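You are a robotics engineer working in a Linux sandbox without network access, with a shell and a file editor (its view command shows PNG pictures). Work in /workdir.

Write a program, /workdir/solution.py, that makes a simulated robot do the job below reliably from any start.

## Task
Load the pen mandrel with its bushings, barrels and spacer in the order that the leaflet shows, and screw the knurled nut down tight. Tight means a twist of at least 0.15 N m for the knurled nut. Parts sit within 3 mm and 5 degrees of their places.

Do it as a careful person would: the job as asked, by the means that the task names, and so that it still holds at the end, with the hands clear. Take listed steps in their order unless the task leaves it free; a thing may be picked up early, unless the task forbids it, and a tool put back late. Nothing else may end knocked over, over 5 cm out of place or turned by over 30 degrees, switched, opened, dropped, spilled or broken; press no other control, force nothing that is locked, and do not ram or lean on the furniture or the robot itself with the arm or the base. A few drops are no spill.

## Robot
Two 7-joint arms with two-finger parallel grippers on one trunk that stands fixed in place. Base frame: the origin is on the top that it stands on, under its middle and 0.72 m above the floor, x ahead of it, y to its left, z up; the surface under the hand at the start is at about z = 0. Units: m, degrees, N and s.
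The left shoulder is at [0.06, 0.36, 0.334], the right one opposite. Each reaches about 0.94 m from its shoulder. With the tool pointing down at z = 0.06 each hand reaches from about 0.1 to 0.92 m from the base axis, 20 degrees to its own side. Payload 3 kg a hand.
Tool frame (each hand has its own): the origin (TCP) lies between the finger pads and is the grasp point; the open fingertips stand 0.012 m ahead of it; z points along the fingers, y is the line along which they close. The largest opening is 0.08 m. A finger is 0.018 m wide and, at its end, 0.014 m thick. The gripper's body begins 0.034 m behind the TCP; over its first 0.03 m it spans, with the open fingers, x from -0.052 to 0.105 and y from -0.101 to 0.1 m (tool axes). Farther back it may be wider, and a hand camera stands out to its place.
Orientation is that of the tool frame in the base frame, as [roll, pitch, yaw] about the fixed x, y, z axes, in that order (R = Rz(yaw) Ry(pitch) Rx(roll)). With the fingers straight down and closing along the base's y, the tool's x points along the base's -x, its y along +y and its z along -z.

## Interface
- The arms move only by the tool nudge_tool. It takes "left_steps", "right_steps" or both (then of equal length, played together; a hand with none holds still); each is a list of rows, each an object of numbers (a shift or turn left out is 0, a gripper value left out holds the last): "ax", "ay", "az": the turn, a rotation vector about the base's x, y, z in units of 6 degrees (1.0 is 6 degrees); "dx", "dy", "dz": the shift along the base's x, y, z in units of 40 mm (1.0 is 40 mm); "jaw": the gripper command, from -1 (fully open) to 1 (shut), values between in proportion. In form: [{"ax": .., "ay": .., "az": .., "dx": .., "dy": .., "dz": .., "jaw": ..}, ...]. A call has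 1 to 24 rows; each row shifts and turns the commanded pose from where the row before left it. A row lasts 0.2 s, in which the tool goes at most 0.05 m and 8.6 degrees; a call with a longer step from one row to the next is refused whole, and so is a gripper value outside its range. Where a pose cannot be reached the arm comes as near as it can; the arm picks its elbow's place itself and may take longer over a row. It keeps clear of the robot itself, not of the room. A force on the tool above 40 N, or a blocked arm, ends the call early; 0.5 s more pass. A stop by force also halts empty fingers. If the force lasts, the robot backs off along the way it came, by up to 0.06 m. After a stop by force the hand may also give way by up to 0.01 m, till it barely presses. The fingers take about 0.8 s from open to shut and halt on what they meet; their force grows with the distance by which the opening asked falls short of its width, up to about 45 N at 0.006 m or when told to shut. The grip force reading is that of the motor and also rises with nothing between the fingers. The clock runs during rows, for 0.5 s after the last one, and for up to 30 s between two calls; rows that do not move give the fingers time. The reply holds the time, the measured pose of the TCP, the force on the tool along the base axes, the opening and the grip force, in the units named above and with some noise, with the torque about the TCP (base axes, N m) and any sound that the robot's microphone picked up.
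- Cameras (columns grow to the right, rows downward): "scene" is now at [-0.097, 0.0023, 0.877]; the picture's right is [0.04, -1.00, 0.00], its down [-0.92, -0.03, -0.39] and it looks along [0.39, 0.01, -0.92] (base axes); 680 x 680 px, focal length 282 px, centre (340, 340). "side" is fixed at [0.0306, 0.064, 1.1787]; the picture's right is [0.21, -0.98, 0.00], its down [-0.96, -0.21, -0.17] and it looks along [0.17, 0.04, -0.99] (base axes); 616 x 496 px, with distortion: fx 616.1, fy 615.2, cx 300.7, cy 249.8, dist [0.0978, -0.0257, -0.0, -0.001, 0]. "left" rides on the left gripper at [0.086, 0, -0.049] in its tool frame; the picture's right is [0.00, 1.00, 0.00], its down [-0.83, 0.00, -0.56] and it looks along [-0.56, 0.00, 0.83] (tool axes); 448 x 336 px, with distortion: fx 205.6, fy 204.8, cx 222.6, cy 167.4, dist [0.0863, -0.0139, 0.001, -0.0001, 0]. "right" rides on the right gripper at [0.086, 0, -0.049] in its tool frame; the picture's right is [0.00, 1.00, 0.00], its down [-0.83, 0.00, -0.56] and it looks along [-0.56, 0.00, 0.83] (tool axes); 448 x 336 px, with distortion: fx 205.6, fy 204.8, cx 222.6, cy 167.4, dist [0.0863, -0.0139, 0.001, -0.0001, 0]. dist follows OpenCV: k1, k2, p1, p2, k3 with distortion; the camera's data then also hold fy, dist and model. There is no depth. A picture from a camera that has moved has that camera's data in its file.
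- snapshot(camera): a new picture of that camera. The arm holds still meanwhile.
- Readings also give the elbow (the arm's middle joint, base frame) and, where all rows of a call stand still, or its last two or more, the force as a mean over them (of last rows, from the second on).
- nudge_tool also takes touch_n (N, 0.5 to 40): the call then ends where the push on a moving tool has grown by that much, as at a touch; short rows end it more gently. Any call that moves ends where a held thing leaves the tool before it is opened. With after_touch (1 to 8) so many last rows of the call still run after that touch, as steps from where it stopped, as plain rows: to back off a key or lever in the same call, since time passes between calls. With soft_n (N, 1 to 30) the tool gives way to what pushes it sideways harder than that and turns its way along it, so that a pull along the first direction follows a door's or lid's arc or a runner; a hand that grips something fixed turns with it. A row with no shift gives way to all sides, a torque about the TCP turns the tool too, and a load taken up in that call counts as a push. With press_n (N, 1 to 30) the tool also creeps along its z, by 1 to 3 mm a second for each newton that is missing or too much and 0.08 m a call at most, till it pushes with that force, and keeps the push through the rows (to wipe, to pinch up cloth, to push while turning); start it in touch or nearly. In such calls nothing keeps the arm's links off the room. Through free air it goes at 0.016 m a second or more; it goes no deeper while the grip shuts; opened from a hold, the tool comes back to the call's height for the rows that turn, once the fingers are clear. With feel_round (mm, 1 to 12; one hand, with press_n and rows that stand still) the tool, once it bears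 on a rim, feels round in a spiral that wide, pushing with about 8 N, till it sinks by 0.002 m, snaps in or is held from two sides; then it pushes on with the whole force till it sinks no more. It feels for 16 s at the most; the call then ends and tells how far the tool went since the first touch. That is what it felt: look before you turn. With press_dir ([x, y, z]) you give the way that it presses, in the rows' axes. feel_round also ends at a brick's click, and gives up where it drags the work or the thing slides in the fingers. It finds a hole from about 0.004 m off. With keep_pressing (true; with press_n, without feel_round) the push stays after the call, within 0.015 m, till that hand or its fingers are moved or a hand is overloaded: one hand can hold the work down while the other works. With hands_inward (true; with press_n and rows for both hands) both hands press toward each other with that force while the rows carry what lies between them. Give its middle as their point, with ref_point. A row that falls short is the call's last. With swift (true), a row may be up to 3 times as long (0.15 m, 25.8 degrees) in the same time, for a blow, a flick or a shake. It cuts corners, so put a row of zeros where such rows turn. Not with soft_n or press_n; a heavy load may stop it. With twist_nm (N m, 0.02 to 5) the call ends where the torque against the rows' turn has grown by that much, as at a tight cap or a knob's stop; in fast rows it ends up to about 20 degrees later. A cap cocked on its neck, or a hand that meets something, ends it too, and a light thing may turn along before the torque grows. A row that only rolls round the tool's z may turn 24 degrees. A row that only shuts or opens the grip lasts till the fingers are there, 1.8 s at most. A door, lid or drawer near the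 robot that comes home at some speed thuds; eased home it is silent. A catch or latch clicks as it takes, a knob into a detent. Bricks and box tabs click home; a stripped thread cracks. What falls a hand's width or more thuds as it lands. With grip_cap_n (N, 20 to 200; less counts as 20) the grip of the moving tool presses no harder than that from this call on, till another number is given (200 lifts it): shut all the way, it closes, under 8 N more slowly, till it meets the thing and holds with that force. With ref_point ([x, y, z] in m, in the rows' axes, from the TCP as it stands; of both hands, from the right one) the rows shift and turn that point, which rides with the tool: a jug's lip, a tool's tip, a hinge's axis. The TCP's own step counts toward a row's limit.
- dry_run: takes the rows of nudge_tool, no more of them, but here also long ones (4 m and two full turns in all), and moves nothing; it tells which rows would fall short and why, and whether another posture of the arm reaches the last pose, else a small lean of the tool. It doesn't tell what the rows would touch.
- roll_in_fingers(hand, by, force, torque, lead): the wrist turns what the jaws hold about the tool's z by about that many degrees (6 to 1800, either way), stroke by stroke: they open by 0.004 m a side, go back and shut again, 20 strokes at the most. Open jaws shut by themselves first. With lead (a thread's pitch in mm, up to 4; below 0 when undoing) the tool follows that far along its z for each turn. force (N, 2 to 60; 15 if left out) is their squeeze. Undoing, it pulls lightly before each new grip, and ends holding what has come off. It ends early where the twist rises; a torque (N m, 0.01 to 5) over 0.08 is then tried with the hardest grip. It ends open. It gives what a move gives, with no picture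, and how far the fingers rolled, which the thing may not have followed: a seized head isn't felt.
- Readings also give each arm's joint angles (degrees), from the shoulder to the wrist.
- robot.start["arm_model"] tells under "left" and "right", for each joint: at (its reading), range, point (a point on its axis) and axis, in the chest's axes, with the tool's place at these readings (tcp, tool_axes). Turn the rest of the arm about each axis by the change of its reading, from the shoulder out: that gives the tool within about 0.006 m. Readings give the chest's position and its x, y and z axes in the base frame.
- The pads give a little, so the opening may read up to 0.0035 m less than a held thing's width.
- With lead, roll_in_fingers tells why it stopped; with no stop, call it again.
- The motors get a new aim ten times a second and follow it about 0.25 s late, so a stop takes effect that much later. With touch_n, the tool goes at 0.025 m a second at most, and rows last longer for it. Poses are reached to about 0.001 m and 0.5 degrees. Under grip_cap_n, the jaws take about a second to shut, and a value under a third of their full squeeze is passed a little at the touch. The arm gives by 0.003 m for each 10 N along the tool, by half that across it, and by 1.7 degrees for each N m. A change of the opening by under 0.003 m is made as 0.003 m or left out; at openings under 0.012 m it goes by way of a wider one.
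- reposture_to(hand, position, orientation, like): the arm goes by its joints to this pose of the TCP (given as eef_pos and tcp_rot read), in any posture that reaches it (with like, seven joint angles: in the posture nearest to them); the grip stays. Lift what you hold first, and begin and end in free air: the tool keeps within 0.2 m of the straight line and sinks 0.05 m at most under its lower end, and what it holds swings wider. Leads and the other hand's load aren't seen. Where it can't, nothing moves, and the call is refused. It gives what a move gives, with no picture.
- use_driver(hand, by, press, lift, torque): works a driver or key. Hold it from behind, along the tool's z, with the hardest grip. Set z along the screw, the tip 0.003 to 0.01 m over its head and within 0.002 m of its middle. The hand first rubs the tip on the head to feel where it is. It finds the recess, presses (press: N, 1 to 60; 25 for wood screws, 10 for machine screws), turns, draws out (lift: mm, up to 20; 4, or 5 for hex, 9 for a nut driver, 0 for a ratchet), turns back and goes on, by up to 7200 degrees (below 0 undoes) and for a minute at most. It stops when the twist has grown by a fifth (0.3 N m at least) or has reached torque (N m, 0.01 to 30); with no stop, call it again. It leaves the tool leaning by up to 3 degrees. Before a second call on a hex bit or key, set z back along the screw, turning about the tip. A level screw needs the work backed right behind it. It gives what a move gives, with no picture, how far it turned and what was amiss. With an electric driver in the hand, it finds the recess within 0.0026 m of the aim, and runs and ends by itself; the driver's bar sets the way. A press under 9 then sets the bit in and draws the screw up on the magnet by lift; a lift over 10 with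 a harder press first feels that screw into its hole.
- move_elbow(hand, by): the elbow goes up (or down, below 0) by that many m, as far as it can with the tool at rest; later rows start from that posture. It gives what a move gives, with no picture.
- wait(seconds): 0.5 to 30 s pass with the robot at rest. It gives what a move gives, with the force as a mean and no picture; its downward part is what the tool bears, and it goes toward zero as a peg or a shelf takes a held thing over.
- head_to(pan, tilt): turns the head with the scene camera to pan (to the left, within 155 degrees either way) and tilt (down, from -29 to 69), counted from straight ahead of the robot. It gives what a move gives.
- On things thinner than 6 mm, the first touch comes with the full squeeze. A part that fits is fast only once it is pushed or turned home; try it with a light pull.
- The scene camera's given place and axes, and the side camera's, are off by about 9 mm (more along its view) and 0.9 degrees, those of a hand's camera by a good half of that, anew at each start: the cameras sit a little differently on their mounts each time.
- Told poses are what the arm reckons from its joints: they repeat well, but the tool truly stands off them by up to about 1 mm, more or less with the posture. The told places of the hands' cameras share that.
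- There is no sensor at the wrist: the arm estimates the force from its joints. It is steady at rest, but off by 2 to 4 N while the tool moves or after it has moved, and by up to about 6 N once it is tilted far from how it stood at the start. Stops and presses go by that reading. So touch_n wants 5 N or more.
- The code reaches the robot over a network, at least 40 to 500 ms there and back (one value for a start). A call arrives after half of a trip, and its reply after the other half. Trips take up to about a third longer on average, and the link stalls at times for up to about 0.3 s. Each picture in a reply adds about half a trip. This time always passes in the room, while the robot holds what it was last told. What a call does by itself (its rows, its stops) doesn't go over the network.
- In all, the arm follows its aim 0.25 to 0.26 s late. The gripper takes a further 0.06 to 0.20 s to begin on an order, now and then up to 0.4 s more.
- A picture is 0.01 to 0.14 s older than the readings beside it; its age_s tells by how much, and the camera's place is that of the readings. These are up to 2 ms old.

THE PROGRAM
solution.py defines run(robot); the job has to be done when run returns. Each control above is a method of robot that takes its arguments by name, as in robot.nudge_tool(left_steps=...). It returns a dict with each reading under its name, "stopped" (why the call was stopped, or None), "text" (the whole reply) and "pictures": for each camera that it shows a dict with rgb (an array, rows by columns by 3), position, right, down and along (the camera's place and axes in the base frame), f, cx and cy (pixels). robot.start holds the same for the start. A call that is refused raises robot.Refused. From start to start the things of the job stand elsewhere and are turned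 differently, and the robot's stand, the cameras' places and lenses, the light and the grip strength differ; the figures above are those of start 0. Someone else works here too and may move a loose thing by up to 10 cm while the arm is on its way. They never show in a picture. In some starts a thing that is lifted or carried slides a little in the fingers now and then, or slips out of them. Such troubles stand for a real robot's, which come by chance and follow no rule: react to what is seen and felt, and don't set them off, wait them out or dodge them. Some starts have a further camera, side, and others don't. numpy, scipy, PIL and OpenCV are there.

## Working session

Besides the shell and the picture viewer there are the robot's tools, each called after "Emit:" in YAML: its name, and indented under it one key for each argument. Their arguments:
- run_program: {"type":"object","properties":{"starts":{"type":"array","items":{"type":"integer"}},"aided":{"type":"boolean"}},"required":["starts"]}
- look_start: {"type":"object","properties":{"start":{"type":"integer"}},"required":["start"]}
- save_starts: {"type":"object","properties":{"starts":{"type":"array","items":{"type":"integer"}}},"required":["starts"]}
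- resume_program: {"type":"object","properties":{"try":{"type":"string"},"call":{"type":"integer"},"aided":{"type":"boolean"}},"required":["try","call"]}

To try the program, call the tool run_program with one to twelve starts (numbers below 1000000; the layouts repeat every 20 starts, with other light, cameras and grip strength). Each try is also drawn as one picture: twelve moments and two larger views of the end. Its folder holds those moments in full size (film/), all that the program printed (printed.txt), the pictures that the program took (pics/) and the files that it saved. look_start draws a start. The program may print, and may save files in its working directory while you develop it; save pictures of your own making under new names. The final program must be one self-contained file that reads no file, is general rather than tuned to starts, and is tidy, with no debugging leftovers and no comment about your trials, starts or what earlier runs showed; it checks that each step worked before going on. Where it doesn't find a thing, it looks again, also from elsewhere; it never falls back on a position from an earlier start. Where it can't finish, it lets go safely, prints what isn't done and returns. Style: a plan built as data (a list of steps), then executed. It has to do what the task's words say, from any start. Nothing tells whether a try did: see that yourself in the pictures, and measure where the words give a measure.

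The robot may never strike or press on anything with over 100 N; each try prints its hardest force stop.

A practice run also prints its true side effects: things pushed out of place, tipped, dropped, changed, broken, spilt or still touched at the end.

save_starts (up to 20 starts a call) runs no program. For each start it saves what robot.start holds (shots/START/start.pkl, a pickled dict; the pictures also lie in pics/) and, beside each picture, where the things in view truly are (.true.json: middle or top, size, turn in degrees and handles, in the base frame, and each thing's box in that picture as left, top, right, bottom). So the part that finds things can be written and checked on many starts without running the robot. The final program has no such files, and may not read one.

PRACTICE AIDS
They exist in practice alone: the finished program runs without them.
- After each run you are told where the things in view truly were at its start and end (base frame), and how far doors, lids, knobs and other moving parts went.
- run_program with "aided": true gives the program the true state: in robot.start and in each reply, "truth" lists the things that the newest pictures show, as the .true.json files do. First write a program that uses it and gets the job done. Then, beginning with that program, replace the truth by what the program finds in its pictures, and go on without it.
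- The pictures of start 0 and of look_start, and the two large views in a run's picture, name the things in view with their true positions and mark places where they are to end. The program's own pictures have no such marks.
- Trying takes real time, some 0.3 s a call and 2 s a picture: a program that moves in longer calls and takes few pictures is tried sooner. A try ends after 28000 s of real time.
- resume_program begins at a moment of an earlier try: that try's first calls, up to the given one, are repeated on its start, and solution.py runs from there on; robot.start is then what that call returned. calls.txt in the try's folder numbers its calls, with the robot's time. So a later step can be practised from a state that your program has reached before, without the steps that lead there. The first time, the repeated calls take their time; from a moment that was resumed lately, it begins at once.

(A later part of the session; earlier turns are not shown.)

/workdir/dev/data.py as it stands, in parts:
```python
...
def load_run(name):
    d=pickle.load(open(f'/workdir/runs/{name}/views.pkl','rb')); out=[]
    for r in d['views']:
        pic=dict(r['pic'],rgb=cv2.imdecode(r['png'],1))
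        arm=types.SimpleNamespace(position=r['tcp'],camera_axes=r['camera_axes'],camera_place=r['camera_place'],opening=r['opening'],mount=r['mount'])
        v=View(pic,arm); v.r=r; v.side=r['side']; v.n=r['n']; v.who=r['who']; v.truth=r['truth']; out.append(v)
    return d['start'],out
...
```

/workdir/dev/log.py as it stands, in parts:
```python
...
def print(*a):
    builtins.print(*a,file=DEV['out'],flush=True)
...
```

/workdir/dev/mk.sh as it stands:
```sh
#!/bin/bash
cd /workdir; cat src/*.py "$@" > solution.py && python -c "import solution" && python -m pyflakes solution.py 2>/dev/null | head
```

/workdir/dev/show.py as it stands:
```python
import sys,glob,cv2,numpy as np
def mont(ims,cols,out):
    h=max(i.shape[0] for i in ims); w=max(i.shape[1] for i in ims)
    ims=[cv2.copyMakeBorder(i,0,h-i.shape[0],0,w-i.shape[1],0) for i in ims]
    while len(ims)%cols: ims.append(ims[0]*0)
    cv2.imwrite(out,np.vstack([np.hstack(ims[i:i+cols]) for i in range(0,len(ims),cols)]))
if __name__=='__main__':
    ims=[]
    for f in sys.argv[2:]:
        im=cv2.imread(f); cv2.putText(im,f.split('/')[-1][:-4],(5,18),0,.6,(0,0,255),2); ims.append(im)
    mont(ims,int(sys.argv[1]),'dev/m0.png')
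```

Emit:
run_program:
  starts: [212,213,214,215,216,217,218,219,220,221,222,223]

```text
start 212: the program ran to its end; ended at 1489 s after 691 calls; force stops 1, the hardest at 50 N; side effects: none; picture: runs/052_start212/film.png
truly, at the start (base frame, m): steel bushing middle [0.358, 0.12, 0.007], turned 126.0 degrees; long walnut barrel middle [0.202, 0.05, 0.027], turned 44.0 degrees; brass bushing middle [0.341, 0.176, 0.006], turned 178.0 degrees; short maple barrel middle [0.128, 0.122, 0.021], turned 106.0 degrees; steel bushing middle [0.347, 0.089, 0.007], turned 178.0 degrees; mandrel spacer middle [0.148, 0.209, 0.006], turned -29.0 degrees; knurled nut middle [0.427, 0.185, 0.007], turned 142.0 degrees; cedar turning square middle [0.655, 0.01, 0.62], turned -88.0 degrees; ash turning square middle [0.655, -0.07, 0.62], turned -85.0 degrees; oak turning square middle [0.655, 0.1, 0.62], turned -91.0 degrees; cherry turning square middle [0.655, 0.18, 0.62], turned -94.0 degrees; pen mandrel leaflet middle [0.593, 0.26, 0.133], turned -98.0 degrees
truly, at the end (base frame, m): steel bushing middle [0.25, 0.15, 0.161], turned 171.0 degrees; long walnut barrel middle [0.25, 0.15, 0.075], turned 90.0 degrees; brass bushing middle [0.25, 0.15, 0.107], turned 170.0 degrees; short maple barrel middle [0.25, 0.15, 0.133], turned 90.0 degrees; steel bushing middle [0.25, 0.15, 0.041], turned 172.0 degrees; mandrel spacer middle [0.25, 0.15, 0.174], turned -76.0 degrees; knurled nut middle [0.25, 0.15, 0.187], turned -69.0 degrees; pen mandrel leaflet middle [0.593, 0.26, 0.133], turned -98.0 degrees
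Could not load the long walnut barrel: the long walnut barrel does not go on to the rod.
Could not start the nut on the thread: the right hand did not get where it was sent: stopped in row 11 (right hand): the held thing left the tool; the commanded pose is now the measured one.
Could not start the nut on the thread: the right hand's way is not free.
The nut is down on the spacer and withstands a twist of 0.21 N m.
The mandrel is loaded and the nut is tight.

start 213: the program ran to its end; ended at 852 s after 399 calls; force stops 0; side effects: none; picture: runs/052_start213/film.png
truly, at the start (base frame, m): steel bushing middle [0.262, 0.457, 0.007], turned 135.0 degrees; long walnut barrel middle [0.423, 0.139, 0.027], turned 69.0 degrees; brass bushing middle [0.298, 0.234, 0.006], turned 34.0 degrees; short maple barrel middle [0.336, 0.155, 0.021], turned -145.0 degrees; steel bushing middle [0.253, 0.029, 0.007], turned 59.0 degrees; mandrel spacer middle [0.158, 0.008, 0.006], turned -165.0 degrees; knurled nut middle [0.157, 0.119, 0.007], turned 16.0 degrees; oak turning square middle [0.655, 0.1, 0.62], turned -91.0 degrees; ash turning square middle [0.655, -0.07, 0.62], turned -85.0 degrees; pen mandrel leaflet middle [0.611, 0.08, 0.133], turned -93.0 degrees
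truly, at the end (base frame, m): steel bushing middle [0.25, 0.15, 0.161], turned -161.0 degrees; long walnut barrel middle [0.25, 0.15, 0.075], turned 88.0 degrees; brass bushing middle [0.25, 0.15, 0.107], turned 18.0 degrees; short maple barrel middle [0.25, 0.15, 0.133], turned 89.0 degrees; steel bushing middle [0.25, 0.15, 0.041], turned 63.0 degrees; mandrel spacer middle [0.25, 0.15, 0.174], turned 93.0 degrees; knurled nut middle [0.25, 0.15, 0.187], turned 82.0 degrees
The nut is down on the spacer and withstands a twist of 0.23 N m.
The mandrel is loaded and the nut is tight.

start 214: the program ran to its end; ended at 1576 s after 673 calls; force stops 0; side effects: none; picture: runs/052_start214/film.png
truly, at the start (base frame, m): steel bushing middle [0.126, 0.022, 0.007], turned -123.0 degrees; long walnut barrel middle [0.263, 0.086, 0.027], turned -22.0 degrees; brass bushing middle [0.267, 0.212, 0.006], turned 131.0 degrees; short maple barrel middle [0.187, -0.166, 0.021], turned -82.0 degrees; steel bushing middle [0.195, 0.122, 0.007], turned -88.0 degrees; mandrel spacer middle [0.176, -0.295, 0.006], turned 99.0 degrees; knurled nut middle [0.143, -0.108, 0.007], turned -37.0 degrees; oak turning square middle [0.605, -0.05, 0.62], turned -91.0 degrees; ash turning square middle [0.605, -0.22, 0.62], turned -85.0 degrees; cherry turning square middle [0.605, 0.03, 0.62], turned -94.0 degrees; pen mandrel leaflet middle [0.552, 0.079, 0.133], turned -91.0 degrees
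truly, at the end (base frame, m): steel bushing middle [0.2, 0.0, 0.161], turned -7.0 degrees; long walnut barrel middle [0.2, 0.0, 0.075], turned 1.0 degrees; brass bushing middle [0.2, 0.0, 0.107], turned 82.0 degrees; short maple barrel middle [0.2, 0.0, 0.133], turned -91.0 degrees; steel bushing middle [0.2, 0.0, 0.041], turned 84.0 degrees; mandrel spacer middle [0.2, 0.0, 0.174], turned 69.0 degrees; knurled nut middle [0.2, 0.0, 0.187], turned -19.0 degrees; ash turning square middle [0.605, -0.22, 0.62], turned -85.0 degrees
Could not make room round the rod: the left hand did not get where it was sent: stopped in row 12 (left hand): the held thing left the tool; the commanded pose is now the measured one.
Could not load the brass bushing: the left hand did not get where it was sent: stopped in row 4 (left hand): the held thing left the tool; the commanded pose is now the measured one.
Could not load the steel bushing: the steel bushing is not as it was last seen.
Could not load the steel bushing: the steel bushing is not as it was last seen.
Could not load the steel bushing: the left hand's way is not free.
Could not load the steel bushing: the right hand's way is not free.
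Could not load the steel bushing: the left hand did not get where it was sent: stopped in row 12 (left hand): the held thing left the tool; the commanded pose is now the measured one.
Could not load the steel bushing: the left hand did not get where it was sent: stopped in row 19 (left hand): the held thing left the tool; the commanded pose is now the measured one.
Could not start the nut on the thread: the left hand did not get where it was sent: stopped in row 7 (left hand): the held thing left the tool; the commanded pose is now the measured one.
Could not start the nut on the thread: the knurled nut is not as it was last seen.
Could not start the nut on the thread: the left hand did not get where it was sent: stopped in row 3 (left hand): the held thing left the tool; the commanded pose is now the measured one.
The nut is down on the spacer and withstands a twist of 0.16 N m.
The mandrel is loaded and the nut is tight.

start 215: the program ran to its end; ended at 1177 s after 494 calls; force stops 0; side effects: none; picture: runs/052_start215/film.png
truly, at the start (base frame, m): steel bushing middle [0.238, -0.156, 0.007], turned -74.0 degrees; long walnut barrel middle [0.232, -0.212, 0.027], turned 143.0 degrees; brass bushing middle [0.264, 0.018, 0.006], turned -20.0 degrees; short maple barrel middle [0.196, 0.113, 0.021], turned -102.0 degrees; steel bushing middle [0.17, 0.063, 0.007], turned -162.0 degrees; mandrel spacer middle [0.293, -0.167, 0.006], turned 166.0 degrees; knurled nut middle [0.325, -0.302, 0.007], turned -72.0 degrees; cherry turning square middle [0.605, -0.02, 0.62], turned -94.0 degrees; oak turning square middle [0.605, -0.1, 0.62], turned -91.0 degrees; ash turning square middle [0.605, -0.27, 0.62], turned -85.0 degrees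; cedar turning square middle [0.605, -0.19, 0.62], turned -88.0 degrees; pen mandrel leaflet middle [0.548, -0.023, 0.133], turned -89.0 degrees
truly, at the end (base frame, m): steel bushing middle [0.2, -0.05, 0.161], turned -82.0 degrees; long walnut barrel middle [0.2, -0.05, 0.075], turned -179.0 degrees; brass bushing middle [0.2, -0.05, 0.107], turned 67.0 degrees; short maple barrel middle [0.2, -0.05, 0.133], turned -90.0 degrees; steel bushing middle [0.2, -0.05, 0.041], turned -98.0 degrees; mandrel spacer middle [0.2, -0.05, 0.174], turned 174.0 degrees; knurled nut middle [0.2, -0.05, 0.187], turned 16.0 degrees; ash turning square middle [0.605, -0.27, 0.62], turned -85.0 degrees
Could not load the spacer: the left hand did not get where it was sent: stopped in row 11 (left hand): the held thing left the tool; the commanded pose is now the measured one.
Could not start the nut on the thread: the left hand did not get where it was sent: stopped in row 3 (left hand): the held thing left the tool; the commanded pose is now the measured one.
Could not start the nut on the thread: the left hand did not get where it was sent: stopped in row 4 (left hand): the held thing left the tool; the commanded pose is now the measured one.
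The nut is down on the spacer and withstands a twist of 0.19 N m.
The mandrel is loaded and the nut is tight.

start 216: the program ran to its end; ended at 1557 s after 673 calls; force stops 0; side effects: none; picture: runs/052_start216/film.png
truly, at the start (base frame, m): steel bushing middle [0.285, 0.24, 0.007], turned -28.0 degrees; long walnut barrel middle [0.328, 0.249, 0.027], turned -178.0 degrees; brass bushing middle [0.368, 0.076, 0.006], turned 91.0 degrees; short maple barrel middle [0.183, 0.318, 0.021], turned 178.0 degrees; steel bushing middle [0.326, 0.109, 0.007], turned -138.0 degrees; mandrel spacer middle [0.353, -0.058, 0.006], turned 88.0 degrees; knurled nut middle [0.345, 0.155, 0.007], turned -23.0 degrees; ash turning square middle [0.655, -0.07, 0.62], turned -85.0 degrees; oak turning square middle [0.655, 0.1, 0.62], turned -91.0 degrees; cherry turning square middle [0.655, 0.18, 0.62], turned -94.0 degrees; pen mandrel leaflet middle [0.578, 0.154, 0.133], turned -94.0 degrees
truly, at the end (base frame, m): steel bushing middle [0.25, 0.15, 0.161], turned -110.0 degrees; long walnut barrel middle [0.25, 0.15, 0.075], turned -91.0 degrees; brass bushing middle [0.25, 0.15, 0.107], turned 140.0 degrees; short maple barrel middle [0.25, 0.15, 0.133], turned 89.0 degrees; steel bushing middle [0.25, 0.15, 0.041], turned -115.0 degrees; mandrel spacer middle [0.25, 0.15, 0.174], turned 122.0 degrees; knurled nut middle [0.25, 0.15, 0.187], turned -126.0 degrees
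Could not load the brass bushing: the right hand did not get where it was sent: stopped in row 6 (right hand): the held thing left the tool; the commanded pose is now the measured one.
Could not load the short maple barrel: the short maple barrel is not as it was last seen.
Could not start the nut on the thread: the right hand did not get where it was sent: stopped in row 5 (right hand): the held thing left the tool; the commanded pose is now the measured one.
Could not start the nut on the thread: the right hand did not get where it was sent: stopped in row 12 (right hand): the held thing left the tool; the commanded pose is now the measured one.
Could not start the nut on the thread: the right hand did not get where it was sent: stopped in row 5 (right hand): the held thing left the tool; the commanded pose is now the measured one.
Could not start the nut on the thread: the knurled nut is not as it was last seen.
Could not start the nut on the thread: the right hand did not get where it was sent: stopped in row 9 (right hand): the held thing left the tool; the commanded pose is now the measured one.
Could not start the nut on the thread: the knurled nut is not as it was last seen.
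Could not start the nut on the thread: the right hand did not get where it was sent: stopped in row 7 (right hand): the held thing left the tool; the commanded pose is now the measured one.
Could not start the nut on the thread: the knurled nut is not as it was last seen.
Could not start the nut on the thread: the right hand did not get where it was sent: stopped in row 4 (right hand): the held thing left the tool; the commanded pose is now the measured one.
Could not start the nut on the thread: the right hand did not get where it was sent: stopped in row 6 (right hand): the held thing left the tool; the commanded pose is now the measured one.
The nut is down on the spacer and withstands a twist of 0.18 N m.
The mandrel is loaded and the nut is tight.

start 217: the program ran to its end; ended at 1055 s after 512 calls; force stops 0; side effects: none; picture: runs/052_start217/film.png
truly, at the start (base frame, m): steel bushing middle [0.181, 0.18, 0.007], turned 63.0 degrees; long walnut barrel middle [0.329, 0.189, 0.027], turned 33.0 degrees; brass bushing middle [0.359, 0.32, 0.006], turned 59.0 degrees; short maple barrel middle [0.275, 0.293, 0.021], turned 31.0 degrees; steel bushing middle [0.152, 0.014, 0.007], turned -136.0 degrees; mandrel spacer middle [0.303, -0.036, 0.006], turned -17.0 degrees; knurled nut middle [0.192, -0.098, 0.007], turned 90.0 degrees; pen mandrel leaflet middle [0.6, 0.035, 0.133], turned -96.0 degrees
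truly, at the end (base frame, m): steel bushing middle [0.25, 0.15, 0.161], turned -52.0 degrees; long walnut barrel middle [0.25, 0.15, 0.075], turned -91.0 degrees; brass bushing middle [0.25, 0.15, 0.107], turned 159.0 degrees; short maple barrel middle [0.25, 0.15, 0.133], turned -91.0 degrees; steel bushing middle [0.25, 0.15, 0.041], turned 112.0 degrees; mandrel spacer middle [0.25, 0.15, 0.174], turned 8.0 degrees; knurled nut middle [0.25, 0.15, 0.187], turned -111.0 degrees
Could not start the nut on the thread: the right hand did not get where it was sent: it fell short.
Could not start the nut on the thread: the right hand did not get where it was sent: it fell short.
Could not start the nut on the thread: the right hand did not get where it was sent: it fell short.
Could not start the nut on the thread: the right hand did not get where it was sent: it fell short.
Could not start the nut on the thread: the right hand did not get where it was sent: it fell short.
Could not start the nut on the thread: the right hand did not get where it was sent: it fell short.
Could not start the nut on the thread: the right hand did not get where it was sent: it fell short.
Could not start the nut on the thread: the knurled nut is not as it was last seen.
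The nut is down on the spacer and withstands a twist of 0.24 N m.
The mandrel is loaded and the nut is tight.

start 218: the program ran to its end; ended at 1041 s after 455 calls; force stops 0; side effects: none; picture: runs/052_start218/film.png
truly, at the start (base frame, m): steel bushing middle [0.216, -0.073, 0.007], turned -168.0 degrees; long walnut barrel middle [0.198, 0.026, 0.027], turned 95.0 degrees; brass bushing middle [0.261, 0.236, 0.006], turned -3.0 degrees; short maple barrel middle [0.326, 0.358, 0.021], turned -63.0 degrees; steel bushing middle [0.305, -0.17, 0.007], turned 38.0 degrees; mandrel spacer middle [0.412, 0.157, 0.006], turned -28.0 degrees; knurled nut middle [0.274, -0.085, 0.007], turned 62.0 degrees; cherry turning square middle [0.655, 0.18, 0.62], turned -94.0 degrees; oak turning square middle [0.655, 0.1, 0.62], turned -91.0 degrees; cedar turning square middle [0.655, 0.01, 0.62], turned -88.0 degrees; ash turning square middle [0.655, -0.07, 0.62], turned -85.0 degrees; pen mandrel leaflet middle [0.584, 0.04, 0.133], turned -80.0 degrees
truly, at the end (base frame, m): steel bushing middle [0.25, 0.15, 0.161], turned -126.0 degrees; long walnut barrel middle [0.25, 0.15, 0.075], turned 91.0 degrees; brass bushing middle [0.25, 0.15, 0.107], turned 8.0 degrees; short maple barrel middle [0.25, 0.15, 0.133], turned -90.0 degrees; steel bushing middle [0.25, 0.15, 0.041], turned 69.0 degrees; mandrel spacer middle [0.25, 0.15, 0.174], turned 1.0 degrees; knurled nut middle [0.25, 0.15, 0.187], turned -144.0 degrees
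Could not load the brass bushing: the left hand did not get where it was sent: stopped in row 14 (left hand): the held thing left the tool; the commanded pose is now the measured one.
Could not load the steel bushing: the steel bushing is not as it was last seen.
The nut is down on the spacer and withstands a twist of 0.17 N m.
The mandrel is loaded and the nut is tight.

start 219: the program ran to its end; ended at 938 s after 428 calls; force stops 1, the hardest at 40 N; side effects: none; picture: runs/052_start219/film.png
truly, at the start (base frame, m): steel bushing middle [0.233, 0.046, 0.007], turned -92.0 degrees; long walnut barrel middle [0.21, -0.152, 0.027], turned -97.0 degrees; brass bushing middle [0.347, 0.062, 0.006], turned -143.0 degrees; short maple barrel middle [0.148, 0.065, 0.021], turned 5.0 degrees; steel bushing middle [0.18, 0.228, 0.007], turned -47.0 degrees; mandrel spacer middle [0.251, -0.116, 0.006], turned 19.0 degrees; knurled nut middle [0.209, -0.068, 0.007], turned 48.0 degrees; ash turning square middle [0.655, -0.07, 0.62], turned -85.0 degrees; cedar turning square middle [0.655, 0.01, 0.62], turned -88.0 degrees; oak turning square middle [0.655, 0.1, 0.62], turned -91.0 degrees; cherry turning square middle [0.655, 0.18, 0.62], turned -94.0 degrees; pen mandrel leaflet middle [0.584, 0.141, 0.133], turned -92.0 degrees
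truly, at the end (base frame, m): steel bushing middle [0.25, 0.15, 0.161], turned 156.0 degrees; long walnut barrel middle [0.25, 0.15, 0.075], turned 179.0 degrees; brass bushing middle [0.25, 0.15, 0.107], turned -174.0 degrees; short maple barrel middle [0.25, 0.15, 0.133], turned -91.0 degrees; steel bushing middle [0.25, 0.15, 0.041], turned -80.0 degrees; mandrel spacer middle [0.25, 0.15, 0.174], turned -47.0 degrees; knurled nut middle [0.25, 0.15, 0.187], turned 171.0 degrees
Could not load the steel bushing: the steel bushing is not as it was last seen.
The nut is down on the spacer and withstands a twist of 0.27 N m.
The mandrel is loaded and the nut is tight.

start 220: the program ran to its end; ended at 847 s after 410 calls; force stops 0; side effects: none; picture: runs/052_start220/film.png
truly, at the start (base frame, m): steel bushing middle [0.161, 0.152, 0.007], turned -148.0 degrees; long walnut barrel middle [0.128, -0.167, 0.027], turned 45.0 degrees; brass bushing middle [0.317, 0.338, 0.006], turned -6.0 degrees; short maple barrel middle [0.124, 0.26, 0.021], turned -130.0 degrees; steel bushing middle [0.334, 0.101, 0.007], turned -31.0 degrees; mandrel spacer middle [0.325, -0.069, 0.006], turned 131.0 degrees; knurled nut middle [0.174, -0.065, 0.007], turned -161.0 degrees; ash turning square middle [0.655, -0.07, 0.62], turned -85.0 degrees; cherry turning square middle [0.655, 0.18, 0.62], turned -94.0 degrees
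truly, at the end (base frame, m): steel bushing middle [0.25, 0.15, 0.161], turned -131.0 degrees; long walnut barrel middle [0.25, 0.15, 0.075], turned 1.0 degrees; brass bushing middle [0.25, 0.15, 0.107], turned 75.0 degrees; short maple barrel middle [0.25, 0.15, 0.133], turned 180.0 degrees; steel bushing middle [0.25, 0.15, 0.041], turned -51.0 degrees; mandrel spacer middle [0.25, 0.15, 0.174], turned 170.0 degrees; knurled nut middle [0.25, 0.15, 0.187], turned -91.0 degrees
Could not load the steel bushing: the steel bushing is not as it was last seen.
The nut is down on the spacer and withstands a twist of 0.19 N m.
The mandrel is loaded and the nut is tight.

start 221: the program ran to its end; ended at 1042 s after 512 calls; force stops 0; side effects: none; picture: runs/052_start221/film.png
truly, at the start (base frame, m): steel bushing middle [0.221, 0.095, 0.007], turned 120.0 degrees; long walnut barrel middle [0.252, -0.184, 0.027], turned -16.0 degrees; brass bushing middle [0.207, -0.113, 0.006], turned -118.0 degrees; short maple barrel middle [0.149, 0.195, 0.021], turned 140.0 degrees; steel bushing middle [0.322, -0.18, 0.007], turned -118.0 degrees; mandrel spacer middle [0.144, -0.18, 0.006], turned 37.0 degrees; knurled nut middle [0.305, -0.219, 0.007], turned 180.0 degrees; cherry turning square middle [0.605, 0.03, 0.62], turned -94.0 degrees; oak turning square middle [0.605, -0.05, 0.62], turned -91.0 degrees; ash turning square middle [0.605, -0.22, 0.62], turned -85.0 degrees; cedar turning square middle [0.605, -0.14, 0.62], turned -88.0 degrees; pen mandrel leaflet middle [0.571, -0.113, 0.133], turned -91.0 degrees
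truly, at the end (base frame, m): steel bushing middle [0.2, 0.0, 0.041], turned 75.0 degrees; long walnut barrel middle [0.2, 0.0, 0.074], turned 93.0 degrees; brass bushing middle [0.2, 0.0, 0.107], turned -125.0 degrees; short maple barrel middle [0.2, 0.0, 0.133], turned 2.0 degrees; steel bushing middle [0.2, 0.0, 0.161], turned -131.0 degrees; mandrel spacer middle [0.2, 0.0, 0.174], turned 38.0 degrees; knurled nut middle [0.2, 0.0, 0.187], turned 6.0 degrees; ash turning square middle [0.605, -0.22, 0.62], turned -85.0 degrees
Could not load the short maple barrel: the right hand did not get where it was sent: stopped in row 6 (right hand): the held thing left the tool; the commanded pose is now the measured one.
Could not load the short maple barrel: the short maple barrel is not as it was last seen.
Could not start the nut on the thread: the right hand did not get where it was sent: stopped in row 17 (right hand): the held thing left the tool; the commanded pose is now the measured one.
Could not start the nut on the thread: the knurled nut is not as it was last seen.
Could not start the nut on the thread: the right hand did not get where it was sent: stopped in row 10 (right hand): the held thing left the tool; the commanded pose is now the measured one.
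The nut is down on the spacer and withstands a twist of 0.30 N m.
The mandrel is loaded and the nut is tight.

start 222: the program ran to its end; ended at 1072 s after 502 calls; force stops 1, the hardest at 40 N; side effects: none; picture: runs/052_start222/film.png
truly, at the start (base frame, m): steel bushing middle [0.319, 0.095, 0.007], turned -22.0 degrees; long walnut barrel middle [0.142, -0.105, 0.027], turned -12.0 degrees; brass bushing middle [0.349, 0.156, 0.006], turned -41.0 degrees; short maple barrel middle [0.2, 0.159, 0.021], turned -95.0 degrees; steel bushing middle [0.405, 0.046, 0.007], turned 46.0 degrees; mandrel spacer middle [0.261, -0.019, 0.006], turned 126.0 degrees; knurled nut middle [0.195, 0.065, 0.007], turned -87.0 degrees; ash turning square middle [0.655, -0.07, 0.62], turned -85.0 degrees; oak turning square middle [0.655, 0.1, 0.62], turned -91.0 degrees; cherry turning square middle [0.655, 0.18, 0.62], turned -94.0 degrees; pen mandrel leaflet middle [0.568, 0.081, 0.133], turned -86.0 degrees
truly, at the end (base frame, m): steel bushing middle [0.25, 0.15, 0.161], turned 53.0 degrees; long walnut barrel middle [0.25, 0.15, 0.075], turned 0.0 degrees; brass bushing middle [0.25, 0.15, 0.107], turned 8.0 degrees; short maple barrel middle [0.25, 0.15, 0.133], turned -90.0 degrees; steel bushing middle [0.25, 0.15, 0.041], turned 91.0 degrees; mandrel spacer middle [0.25, 0.15, 0.174], turned 141.0 degrees; knurled nut middle [0.25, 0.15, 0.187], turned 70.0 degrees
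Could not make room round the rod: the right hand did not get where it was sent: stopped in row 7 (right hand): the held thing left the tool; the commanded pose is now the measured one.
Could not load the brass bushing: the brass bushing is not as it was last seen.
Could not load the short maple barrel: the right hand did not get where it was sent: stopped in row 13 (right hand): the held thing left the tool; the commanded pose is now the measured one.
Could not load the short maple barrel: the right hand did not get where it was sent: stopped in row 15 (right hand): the held thing left the tool; the commanded pose is now the measured one.
The nut is down on the spacer and withstands a twist of 0.20 N m.
The mandrel is loaded and the nut is tight.

start 223: the program ran to its end; ended at 946 s after 427 calls; force stops 0; side effects: none; picture: runs/052_start223/film.png
truly, at the start (base frame, m): steel bushing middle [0.223, 0.164, 0.007], turned -77.0 degrees; long walnut barrel middle [0.12, -0.224, 0.027], turned 32.0 degrees; brass bushing middle [0.301, 0.042, 0.006], turned 175.0 degrees; short maple barrel middle [0.15, 0.26, 0.021], turned 148.0 degrees; steel bushing middle [0.279, -0.192, 0.007], turned -22.0 degrees; mandrel spacer middle [0.465, -0.129, 0.006], turned -173.0 degrees; knurled nut middle [0.111, -0.066, 0.007], turned -10.0 degrees; cedar turning square middle [0.605, -0.14, 0.62], turned -88.0 degrees; ash turning square middle [0.605, -0.22, 0.62], turned -85.0 degrees; cherry turning square middle [0.605, 0.03, 0.62], turned -94.0 degrees; oak turning square middle [0.605, -0.05, 0.62], turned -91.0 degrees; pen mandrel leaflet middle [0.533, 0.129, 0.133], turned -79.0 degrees
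truly, at the end (base frame, m): steel bushing middle [0.2, 0.0, 0.161], turned -96.0 degrees; long walnut barrel middle [0.2, 0.0, 0.075], turned 1.0 degrees; brass bushing middle [0.2, 0.0, 0.107], turned 129.0 degrees; short maple barrel middle [0.2, 0.0, 0.133], turned 90.0 degrees; steel bushing middle [0.2, 0.0, 0.041], turned -6.0 degrees; mandrel spacer middle [0.2, 0.0, 0.174], turned -131.0 degrees; knurled nut middle [0.2, 0.0, 0.187], turned 167.0 degrees; ash turning square middle [0.605, -0.22, 0.62], turned -85.0 degrees
Could not load the short maple barrel: the short maple barrel is not as it was last seen.
The nut is down on the spacer and withstands a twist of 0.18 N m.
The mandrel is loaded and the nut is tight.
```

View /workdir/runs/052_start212/film.png

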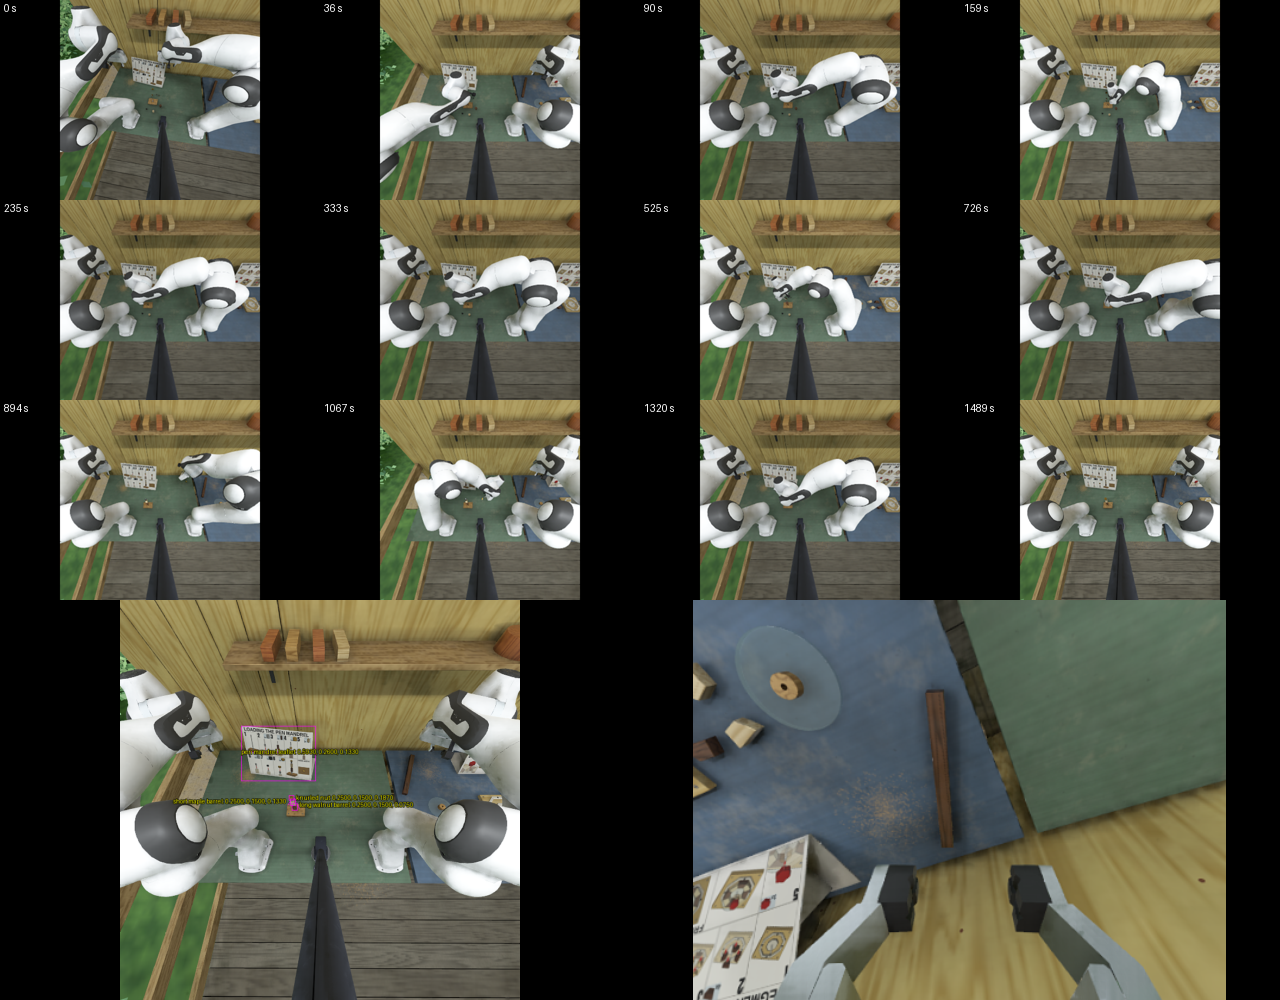

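```bash
cd /workdir; dev/mk.sh dev/log.py; grep -v -E "nudge_tool$|snapshot$|reposture_to$" runs/052_start212/calls.txt | head -20
```

```text
5 10.2 s head_to
191 400.2 s wait
361 761.4 s wait
455 936.4 s wait
```

Emit:
run_program:
  starts: [212,217,219,222]
  aided: true

```text
start 212: the program ran to its end; ended at 1247 s after 582 calls; force stops 1, the hardest at 549 N; side effects: none; picture: runs/053_start212/film.png
truly, at the start (base frame, m): steel bushing middle [0.358, 0.12, 0.007], turned 126.0 degrees; long walnut barrel middle [0.202, 0.05, 0.027], turned 44.0 degrees; brass bushing middle [0.341, 0.176, 0.006], turned 178.0 degrees; short maple barrel middle [0.128, 0.122, 0.021], turned 106.0 degrees; steel bushing middle [0.347, 0.089, 0.007], turned 178.0 degrees; mandrel spacer middle [0.148, 0.209, 0.006], turned -29.0 degrees; knurled nut middle [0.427, 0.185, 0.007], turned 142.0 degrees; cedar turning square middle [0.655, 0.01, 0.62], turned -88.0 degrees; ash turning square middle [0.655, -0.07, 0.62], turned -85.0 degrees; oak turning square middle [0.655, 0.1, 0.62], turned -91.0 degrees; cherry turning square middle [0.655, 0.18, 0.62], turned -94.0 degrees; pen mandrel leaflet middle [0.593, 0.26, 0.133], turned -98.0 degrees
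truly, at the end (base frame, m): steel bushing middle [0.25, 0.15, 0.161], turned 171.0 degrees; long walnut barrel middle [0.25, 0.15, 0.075], turned 90.0 degrees; brass bushing middle [0.25, 0.15, 0.107], turned -160.0 degrees; short maple barrel middle [0.25, 0.15, 0.133], turned -90.0 degrees; steel bushing middle [0.25, 0.15, 0.041], turned 176.0 degrees; mandrel spacer middle [0.25, 0.15, 0.174], turned -100.0 degrees; knurled nut middle [0.25, 0.15, 0.187], turned -8.0 degrees; pen mandrel leaflet middle [0.593, 0.26, 0.133], turned -98.0 degrees
The mandrel is loaded and the nut is tight.

start 217: the program ran to its end; ended at 1091 s after 538 calls; force stops 0; side effects: none; picture: runs/053_start217/film.png
truly, at the start (base frame, m): steel bushing middle [0.181, 0.18, 0.007], turned 63.0 degrees; long walnut barrel middle [0.329, 0.189, 0.027], turned 33.0 degrees; brass bushing middle [0.359, 0.32, 0.006], turned 59.0 degrees; short maple barrel middle [0.275, 0.293, 0.021], turned 31.0 degrees; steel bushing middle [0.152, 0.014, 0.007], turned -136.0 degrees; mandrel spacer middle [0.303, -0.036, 0.006], turned -17.0 degrees; knurled nut middle [0.192, -0.098, 0.007], turned 90.0 degrees; pen mandrel leaflet middle [0.6, 0.035, 0.133], turned -96.0 degrees
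truly, at the end (base frame, m): steel bushing middle [0.25, 0.15, 0.161], turned -52.0 degrees; long walnut barrel middle [0.25, 0.15, 0.075], turned -92.0 degrees; brass bushing middle [0.25, 0.15, 0.107], turned 160.0 degrees; short maple barrel middle [0.25, 0.15, 0.133], turned -91.0 degrees; steel bushing middle [0.25, 0.15, 0.041], turned 111.0 degrees; mandrel spacer middle [0.25, 0.15, 0.174], turned 7.0 degrees; knurled nut middle [0.25, 0.15, 0.187], turned -115.0 degrees
The mandrel is loaded and the nut is tight.

start 219: the program ran to its end; ended at 948 s after 436 calls; force stops 0; side effects: none; picture: runs/053_start219/film.png
truly, at the start (base frame, m): steel bushing middle [0.233, 0.046, 0.007], turned -92.0 degrees; long walnut barrel middle [0.21, -0.152, 0.027], turned -97.0 degrees; brass bushing middle [0.347, 0.062, 0.006], turned -143.0 degrees; short maple barrel middle [0.148, 0.065, 0.021], turned 5.0 degrees; steel bushing middle [0.18, 0.228, 0.007], turned -47.0 degrees; mandrel spacer middle [0.251, -0.116, 0.006], turned 19.0 degrees; knurled nut middle [0.209, -0.068, 0.007], turned 48.0 degrees; ash turning square middle [0.655, -0.07, 0.62], turned -85.0 degrees; cedar turning square middle [0.655, 0.01, 0.62], turned -88.0 degrees; oak turning square middle [0.655, 0.1, 0.62], turned -91.0 degrees; cherry turning square middle [0.655, 0.18, 0.62], turned -94.0 degrees; pen mandrel leaflet middle [0.584, 0.141, 0.133], turned -92.0 degrees
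truly, at the end (base frame, m): steel bushing middle [0.25, 0.15, 0.041], turned -124.0 degrees; long walnut barrel middle [0.25, 0.15, 0.074], turned -179.0 degrees; brass bushing middle [0.25, 0.15, 0.107], turned -139.0 degrees; short maple barrel middle [0.25, 0.15, 0.133], turned -89.0 degrees; steel bushing middle [0.25, 0.15, 0.161], turned 133.0 degrees; mandrel spacer middle [0.25, 0.15, 0.174], turned -1.0 degrees; knurled nut middle [0.25, 0.15, 0.187], turned -138.0 degrees
The mandrel is loaded and the nut is tight.

start 222: the program ran to its end; ended at 1014 s after 471 calls; force stops 0; side effects: none; picture: runs/053_start222/film.png
truly, at the start (base frame, m): steel bushing middle [0.319, 0.095, 0.007], turned -22.0 degrees; long walnut barrel middle [0.142, -0.105, 0.027], turned -12.0 degrees; brass bushing middle [0.349, 0.156, 0.006], turned -41.0 degrees; short maple barrel middle [0.2, 0.159, 0.021], turned -95.0 degrees; steel bushing middle [0.405, 0.046, 0.007], turned 46.0 degrees; mandrel spacer middle [0.261, -0.019, 0.006], turned 126.0 degrees; knurled nut middle [0.195, 0.065, 0.007], turned -87.0 degrees; ash turning square middle [0.655, -0.07, 0.62], turned -85.0 degrees; oak turning square middle [0.655, 0.1, 0.62], turned -91.0 degrees; cherry turning square middle [0.655, 0.18, 0.62], turned -94.0 degrees; pen mandrel leaflet middle [0.568, 0.081, 0.133], turned -86.0 degrees
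truly, at the end (base frame, m): steel bushing middle [0.25, 0.15, 0.161], turned 52.0 degrees; long walnut barrel middle [0.25, 0.15, 0.075], turned 2.0 degrees; brass bushing middle [0.25, 0.15, 0.107], turned -60.0 degrees; short maple barrel middle [0.25, 0.15, 0.133], turned 90.0 degrees; steel bushing middle [0.25, 0.15, 0.041], turned 143.0 degrees; mandrel spacer middle [0.25, 0.15, 0.174], turned 141.0 degrees; knurled nut middle [0.25, 0.15, 0.187], turned 97.0 degrees
The mandrel is loaded and the nut is tight.
```

```bash
cd /workdir; python dev/sum.py 053_start212 | cut -c1-220 | awk '!/HELD/ || !seen[$NF $(NF-1)]++' | head -70; grep -n "passed its limit" runs/053_start212/log.txt | cut -c1-400
```

```text
119 left square_up 81 ([0.249, 0.15, 0.091, -88.047, 75.0], gap 10 merit -25) 0.2s
119 right square_up 81 ([0.249, 0.15, 0.091, -88.047, 80.0], gap 13 merit -19) 0.3s
132 Could not load the brass bushing: the brass bushing is not as it was last seen.
  170 nudg r pick [126.3, 122.9, 35.8] [-179.9, -19.7, -163.1] w 0.0206 t 371.4 | row 1 the force on the tool passed its limit at 549 N (the readings are from after the stop)
172 HELD [0.156, 0.084, 0.241] 108.0 1 off model mm [10.5  0.3  2.7]
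172    SLID [0.1552 0.0021 8.5759]
174 HELD [0.259, 0.15, 0.24] 93.0 1 off model mm [10.2 -0.2 -5.4]
  180 nudg r thread_on touch_n=10 [252.4, 150.2, 223.7] [179.9, -20.3, -178.0] w 0.0206 t 391.1 | row 11 TOUCH; the commanded pose now lies on the row's line, as far along as the tool got
180 HELD [0.242, 0.15, 0.209] 93.0 1 off model mm [10.5  0.1 -5.8]
  183 nudg r thread_on touch_n=10 [253.6, 150.2, 223.7] [179.9, -20.3, -178.0] w 0.0206 t 397.1 | row 10 TOUCH; the commanded pose now lies on the row's line, as far along as the tool got
183 HELD [0.243, 0.15, 0.209] 93.0 1 off model mm [10.7  0.1 -5.7]
  189 nudg r thread_on touch_n=10 [253.5, 151.5, 223.6] [179.9, -20.3, -178.0] w 0.0206 t 410.5 | row 10 TOUCH; the commanded pose now lies on the row's line, as far along as the tool got
189 HELD [0.243, 0.151, 0.209] 93.0 1 off model mm [10.7 -0.2 -5.9]
  193 nudg r thread_on touch_n=10 [251.7, 151.5, 223.6] [179.9, -20.3, -178.0] w 0.0206 t 419.1 | row 11 TOUCH; the commanded pose now lies on the row's line, as far along as the tool got
193 HELD [0.241, 0.151, 0.209] 93.0 1 off model mm [10.9 -0.2 -5.8]
  196 nudg r thread_on touch_n=10 [251.0, 150.4, 223.6] [179.9, -20.3, -178.0] w 0.0206 t 425.2 | row 11 TOUCH; the commanded pose now lies on the row's line, as far along as the tool got
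196 HELD [0.241, 0.15, 0.209] 93.0 1 off model mm [10.2 -0.1 -6. ]
  199 nudg r thread_on touch_n=10 [251.9, 149.4, 223.6] [179.9, -20.3, -178.0] w 0.0206 t 431.2 | row 10 TOUCH; the commanded pose now lies on the row's line, as far along as the tool got
199 HELD [0.242, 0.149, 0.209] 93.0 1 off model mm [10.1 -0.1 -6.1]
  205 nudg r thread_on touch_n=10 [253.0, 149.4, 223.6] [179.9, -20.3, -178.0] w 0.0206 t 444.8 | row 11 TOUCH; the commanded pose now lies on the row's line, as far along as the tool got
  208 nudg r thread_on touch_n=10 [254.9, 150.3, 223.6] [179.9, -20.3, -178.0] w 0.0206 t 450.8 | row 11 TOUCH; the commanded pose now lies on the row's line, as far along as the tool got
208 HELD [0.245, 0.15, 0.209] 93.0 1 off model mm [10.1  0.  -6.1]
  214 nudg r thread_on touch_n=10 [254.4, 151.7, 223.4] [179.9, -20.3, -178.0] w 0.0206 t 464.3 | row 11 TOUCH; the commanded pose now lies on the row's line, as far along as the tool got
214 HELD [0.244, 0.151, 0.209] 93.0 1 off model mm [10.6 -0.4 -6.1]
  220 nudg r thread_on touch_n=10 [253.9, 152.2, 223.5] [179.9, -20.3, -178.0] w 0.0206 t 477.8 | row 11 TOUCH; the commanded pose now lies on the row's line, as far along as the tool got
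  224 nudg r thread_on touch_n=10 [252.0, 152.7, 223.6] [179.9, -20.3, -178.0] w 0.0206 t 486.7 | row 11 TOUCH; the commanded pose now lies on the row's line, as far along as the tool got
  227 nudg r thread_on touch_n=10 [251.1, 152.4, 223.5] [179.9, -20.3, -178.0] w 0.0206 t 492.7 | row 11 TOUCH; the commanded pose now lies on the row's line, as far along as the tool got
  231 nudg r thread_on touch_n=10 [250.0, 152.0, 223.4] [179.9, -20.3, -178.0] w 0.0206 t 501.3 | row 11 TOUCH; the commanded pose now lies on the row's line, as far along as the tool got
231 HELD [0.24, 0.151, 0.209] 93.0 1 off model mm [10.3 -0.7 -6.2]
  234 nudg r thread_on touch_n=10 [249.6, 150.1, 223.6] [179.9, -20.3, -178.0] w 0.0206 t 507.4 | row 11 TOUCH; the commanded pose now lies on the row's line, as far along as the tool got
234 HELD [0.239, 0.15, 0.209] 93.0 1 off model mm [10.7  0.2 -5.8]
  240 nudg r thread_on touch_n=10 [249.8, 148.5, 223.4] [179.9, -20.3, -178.0] w 0.0206 t 521.1 | row 11 TOUCH; the commanded pose now lies on the row's line, as far along as the tool got
  246 nudg r thread_on touch_n=10 [251.0, 148.4, 223.5] [179.9, -20.3, -178.0] w 0.0206 t 534.6 | row 11 TOUCH; the commanded pose now lies on the row's line, as far along as the tool got
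  252 nudg r thread_on touch_n=10 [252.2, 148.1, 223.6] [179.9, -20.3, -178.0] w 0.0206 t 548.1 | row 11 TOUCH; the commanded pose now lies on the row's line, as far along as the tool got
  258 nudg r thread_on touch_n=10 [253.1, 148.1, 223.6] [179.9, -20.3, -178.0] w 0.0206 t 561.5 | row 10 TOUCH; the commanded pose now lies on the row's line, as far along as the tool got
  261 nudg r thread_on touch_n=10 [254.5, 149.1, 223.4] [179.9, -20.3, -178.0] w 0.0206 t 567.6 | row 11 TOUCH; the commanded pose now lies on the row's line, as far along as the tool got
261 Could not load the short maple barrel: the short maple barrel does not go on to the rod.
278    outline 0.04
  290 nudg r pick [343.7, -29.6, 127.1] [180.0, -0.1, -133.0] w 0.0 t 620.6 | row 5 SLIP
  306 nudg r pick [337.5, -43.7, 158.3] [-180.0, -40.0, 96.7] w 0.0 t 659.8 | row 8 SLIP
356 left square_up 81 ([0.249, 0.15, 0.144, 1.953, 65.0], gap 10 merit -23) 0.6s
356 right square_up 81 ([0.249, 0.15, 0.144, 1.953, 60.0], gap 10 merit -17) 0.9s
576    nut height 0.17859999999999998
578 The nut is down on the spacer and withstands a twist of 0.24 N m.
582 The mandrel is loaded and the nut is tight.
582 real s 1408
181:  170 nudg r pick [126.3, 122.9, 35.8] [-179.9, -19.7, -163.1] F [0.0, -0.7, 0.3] Tz 0.17 w 0.0206 t 371.4 stops so far: 1, the hardest at 549 N | stopped in row 1 (right hand): the force on the tool passed its limit at 549 N (the readings are from after the stop); the commanded pose is now the measured one
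```

```bash
cd /workdir; F=1 python dev/sum.py 053_start212 156 174 f | cut -c1-230; cat dev/data.py; ls runs/053_start212/pics | grep png | tr '\n' ' ' | cut -c1-1500
```

```text
  156 nudg r go [221.9, 74.9, 255.2] [-179.8, 0.1, -110.4] F [-1.2, -1.1, 1.5] Tz 0.03 w 0.0278 t 341.1
  157 repo r go [221.9, 75.1, 255.0] [-179.8, 0.1, -110.4] F [-1.5, -0.7, 1.0] Tz 0.01 w 0.0278 t 342.1
  158 nudg r is_on_rod [221.9, 75.1, 255.0] [-179.8, 0.1, -110.4] F [-1.4, -0.8, 0.9] Tz 0.01 w 0.0797 t 343.4
  159 nudg r is_on_rod [221.4, 75.2, 157.3] [-179.8, 0.1, -110.4] F [-0.4, -0.6, 0.2] Tz 0.05 w 0.0797 t 344.9
159    outline 0.79
  161 nudg r is_on_rod [221.6, 74.8, 255.3] [-179.8, 0.1, -110.4] F [-0.6, -0.8, -0.8] Tz 0.11 w 0.0797 t 346.6
161 STEP load the short maple barrel
161 right best_take 429 ([0.127, 0.122, 0.033, 14.112, 20.0], gap 13 merit -11) 0.6s
  162 nudg r go [165.3, 87.2, 255.5] [-180.0, -19.9, -166.0] F [0.5, 0.4, 0.4] Tz 0.04 w 0.0797 t 349.9
  163 nudg r pick [165.2, 87.3, 255.2] [-180.0, -19.9, -166.0] F [0.5, 0.5, 0.2] Tz 0.05 w 0.0397 t 351.2
  165 nudg r pick touch_n=12 [143.5, 106.5, 131.3] [-179.8, -20.1, -168.0] F [-0.7, -1.0, -0.1] Tz 0.14 w 0.0397 t 358.7
  167 nudg r pick touch_n=12 [134.3, 114.8, 75.8] [-179.9, -19.8, -163.1] F [-0.6, 0.4, -0.3] Tz 0.17 w 0.0397 t 364.7
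  169 nudg r pick touch_n=12 [127.2, 121.7, 32.2] [-179.9, -19.8, -163.1] F [0.2, -0.9, 0.3] Tz 0.07 w 0.0397 t 370.2
  170 nudg r pick [126.3, 122.9, 35.8] [-179.9, -19.7, -163.1] F [0.0, -0.7, 0.3] Tz 0.17 w 0.0206 t 371.4 | row 1 the force on the tool passed its limit at 549 N (the readings are from after the stop
  171 nudg r pick [126.5, 123.1, 36.3] [-179.9, -19.8, -163.1] F [0.0, -0.7, 0.3] Tz 0.17 w 0.0206 t 372.3
  172 nudg r pick [165.8, 86.6, 255.7] [179.8, -20.1, -163.0] F [1.1, 0.6, 0.8] Tz 0.06 w 0.0206 t 375.4
172 HELD [0.156, 0.084, 0.241] 108.0 1 off model mm [10.5  0.3  2.7]
172    SLID [0.1552 0.0021 8.5759]
172 right reach_for_rod 9 ([0.252, 0.15, 0.16, 1.953, 20.0], gap 43 merit -3) 0.1s
  174 nudg r go [269.2, 150.5, 255.2] [179.9, -20.3, -178.0] F [-0.5, -0.1, -0.7] Tz 0.08 w 0.0206 t 378.1
174 HELD [0.259, 0.15, 0.24] 93.0 1 off model mm [10.2 -0.2 -5.4]
import sys,pickle,glob,types,time
sys.path.insert(0,'/workdir/dev')
exec(''.join(open(f).read() for f in sorted(glob.glob('/workdir/src/*.py'))))
from show import mont
np.set_printoptions(precision=3,suppress=True,linewidth=190)
def load_run(name):
    d=pickle.load(open(f'/workdir/runs/{name}/views.pkl','rb')); out=[]
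    for r in d['views']:
        pic=dict(r['pic'],rgb=cv2.imdecode(r['png'],1))
        arm=types.SimpleNamespace(position=r['tcp'],camera_axes=r['camera_axes'],camera_place=r['camera_place'],opening=r['opening'],mount=r['mount'])
        v=View(pic,arm); v.r=r; v.side=r['side']; v.n=r['n']; v.who=r['who']; v.truth=r['truth']; out.append(v)
    return d['start'],out
def true_parts(things,low=.035):
    out=[]
    for t in things:
        k=[k for k in KINDS if k.name in t['name']]
        if k and t['centre'][2]<low: out.append(Part(k[0],np.array(t['centre']),t['yaw'],float(t['tilt'])))
    return out
def crop(v,p,half=.02,size=150):
    c=v.project(p); d=(p-v.place)@v.axes[:,2]; s=half*v.focal[0]/d
    M=np.array([[2*s/size,0,c[0]-s],[0,2*s/size,c[1]-s]])
    return cv2.warpAffine(v.rgb,M,(size,size),flags=cv2.INTER_CUBIC|cv2.WARP_INVERSE_MAP).clip(0,255).astype(np.uint8)[:,:,::-1].copy(),M
RUNS=['008_start0','008_start1']+['009_start%d'%s for s in (2,3,6,8,11,13,15,19)]
000_left.png 000_right.png 000_scene.png 000_side.png 007_scene.png 012_left.png 017_left.png 022_left.png 027_left.png 031_left.png 035_left.png 038_left.png 042_left.png 052_right.png 056_right.png 060_right.png 065_right.png 073_right.png 077_right.png 081_right.png 084_right.png 088_right.png 091_right.png 093_right.png 098_right.png 100_right.png 116_right.png 120_right.png 123_right.png 125_right.png 130_right.png 132_right.png 144_right.png 157_right.png 159_right.png 161_right.png 165_right.png 168_right.png 170_right.png 173_right.png 177_right.png 179_right.png 191_right.png 196_right.png 198_right.png 200_right.png 206_right.png 208_right.png 215_right.png 218_right.png 224_right.png 229_right.png 232_right.png 235_right.png 242_right.png 245_right.png 252_right.png 258_right.png 263_right.png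 266_right.png 270_right.png 273_right.png 280_right.png 286_right.png 293_right.png 299_right.png 302_right.png 309_right.png 313_right.png 315_right.png 320_right.png 325_right.png 327_right.png 329_right.png 336_right.png 342_right.png 344_right.png 346_right.png 353_right.png 357_right.png 359_right.png 361_right.png 370_right.png 374_right.png 376_right.png 381_right.png 383_right.png 385_right.png 390_right.png 392_right.png 401_right.png 414_right.png 416_right.png 418_right.png 422_right.png 424_right.png 437_right.png 441_right.png 443_right.png 445_right.png 449_right.png 451_right.png 465_right.png 471_right.png 473_right.png 475_right.png 479_right.png 482_right.pn
```

```bash
cd /workdir/dev; cat > t67.py <<'E'
from data import *
st,V=load_run('053_start212')
ims=[]
for v in V:
    if 163<=v.n<=176:
        print(v.n,v.tcp,[ (t['name'],t['centre'],t['yaw'],t['tilt']) for t in v.truth if 'maple' in t['name']])
        ims.append(cv2.resize(v.rgb.astype(np.uint8)[:,:,::-1],None,fx=1.8,fy=1.8,interpolation=cv2.INTER_CUBIC))
cv2.imwrite('m0.png',np.vstack([np.hstack(ims[1:3]),np.hstack(ims[3:5])]))
E
python t67.py
```

```text
164 [0.165 0.087 0.255] [('short maple barrel', [0.128, 0.122, 0.021], 106.0, 0)]
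166 [0.143 0.106 0.131] [('short maple barrel', [0.128, 0.122, 0.021], 106.0, 0)]
168 [0.134 0.115 0.076] [('short maple barrel', [0.128, 0.122, 0.021], 106.0, 0)]
173 [0.166 0.087 0.256] [('short maple barrel', [0.156, 0.084, 0.241], 108.0, 1)]
175 [0.269 0.15  0.255] [('short maple barrel', [0.259, 0.15, 0.24], 93.0, 1)]
```

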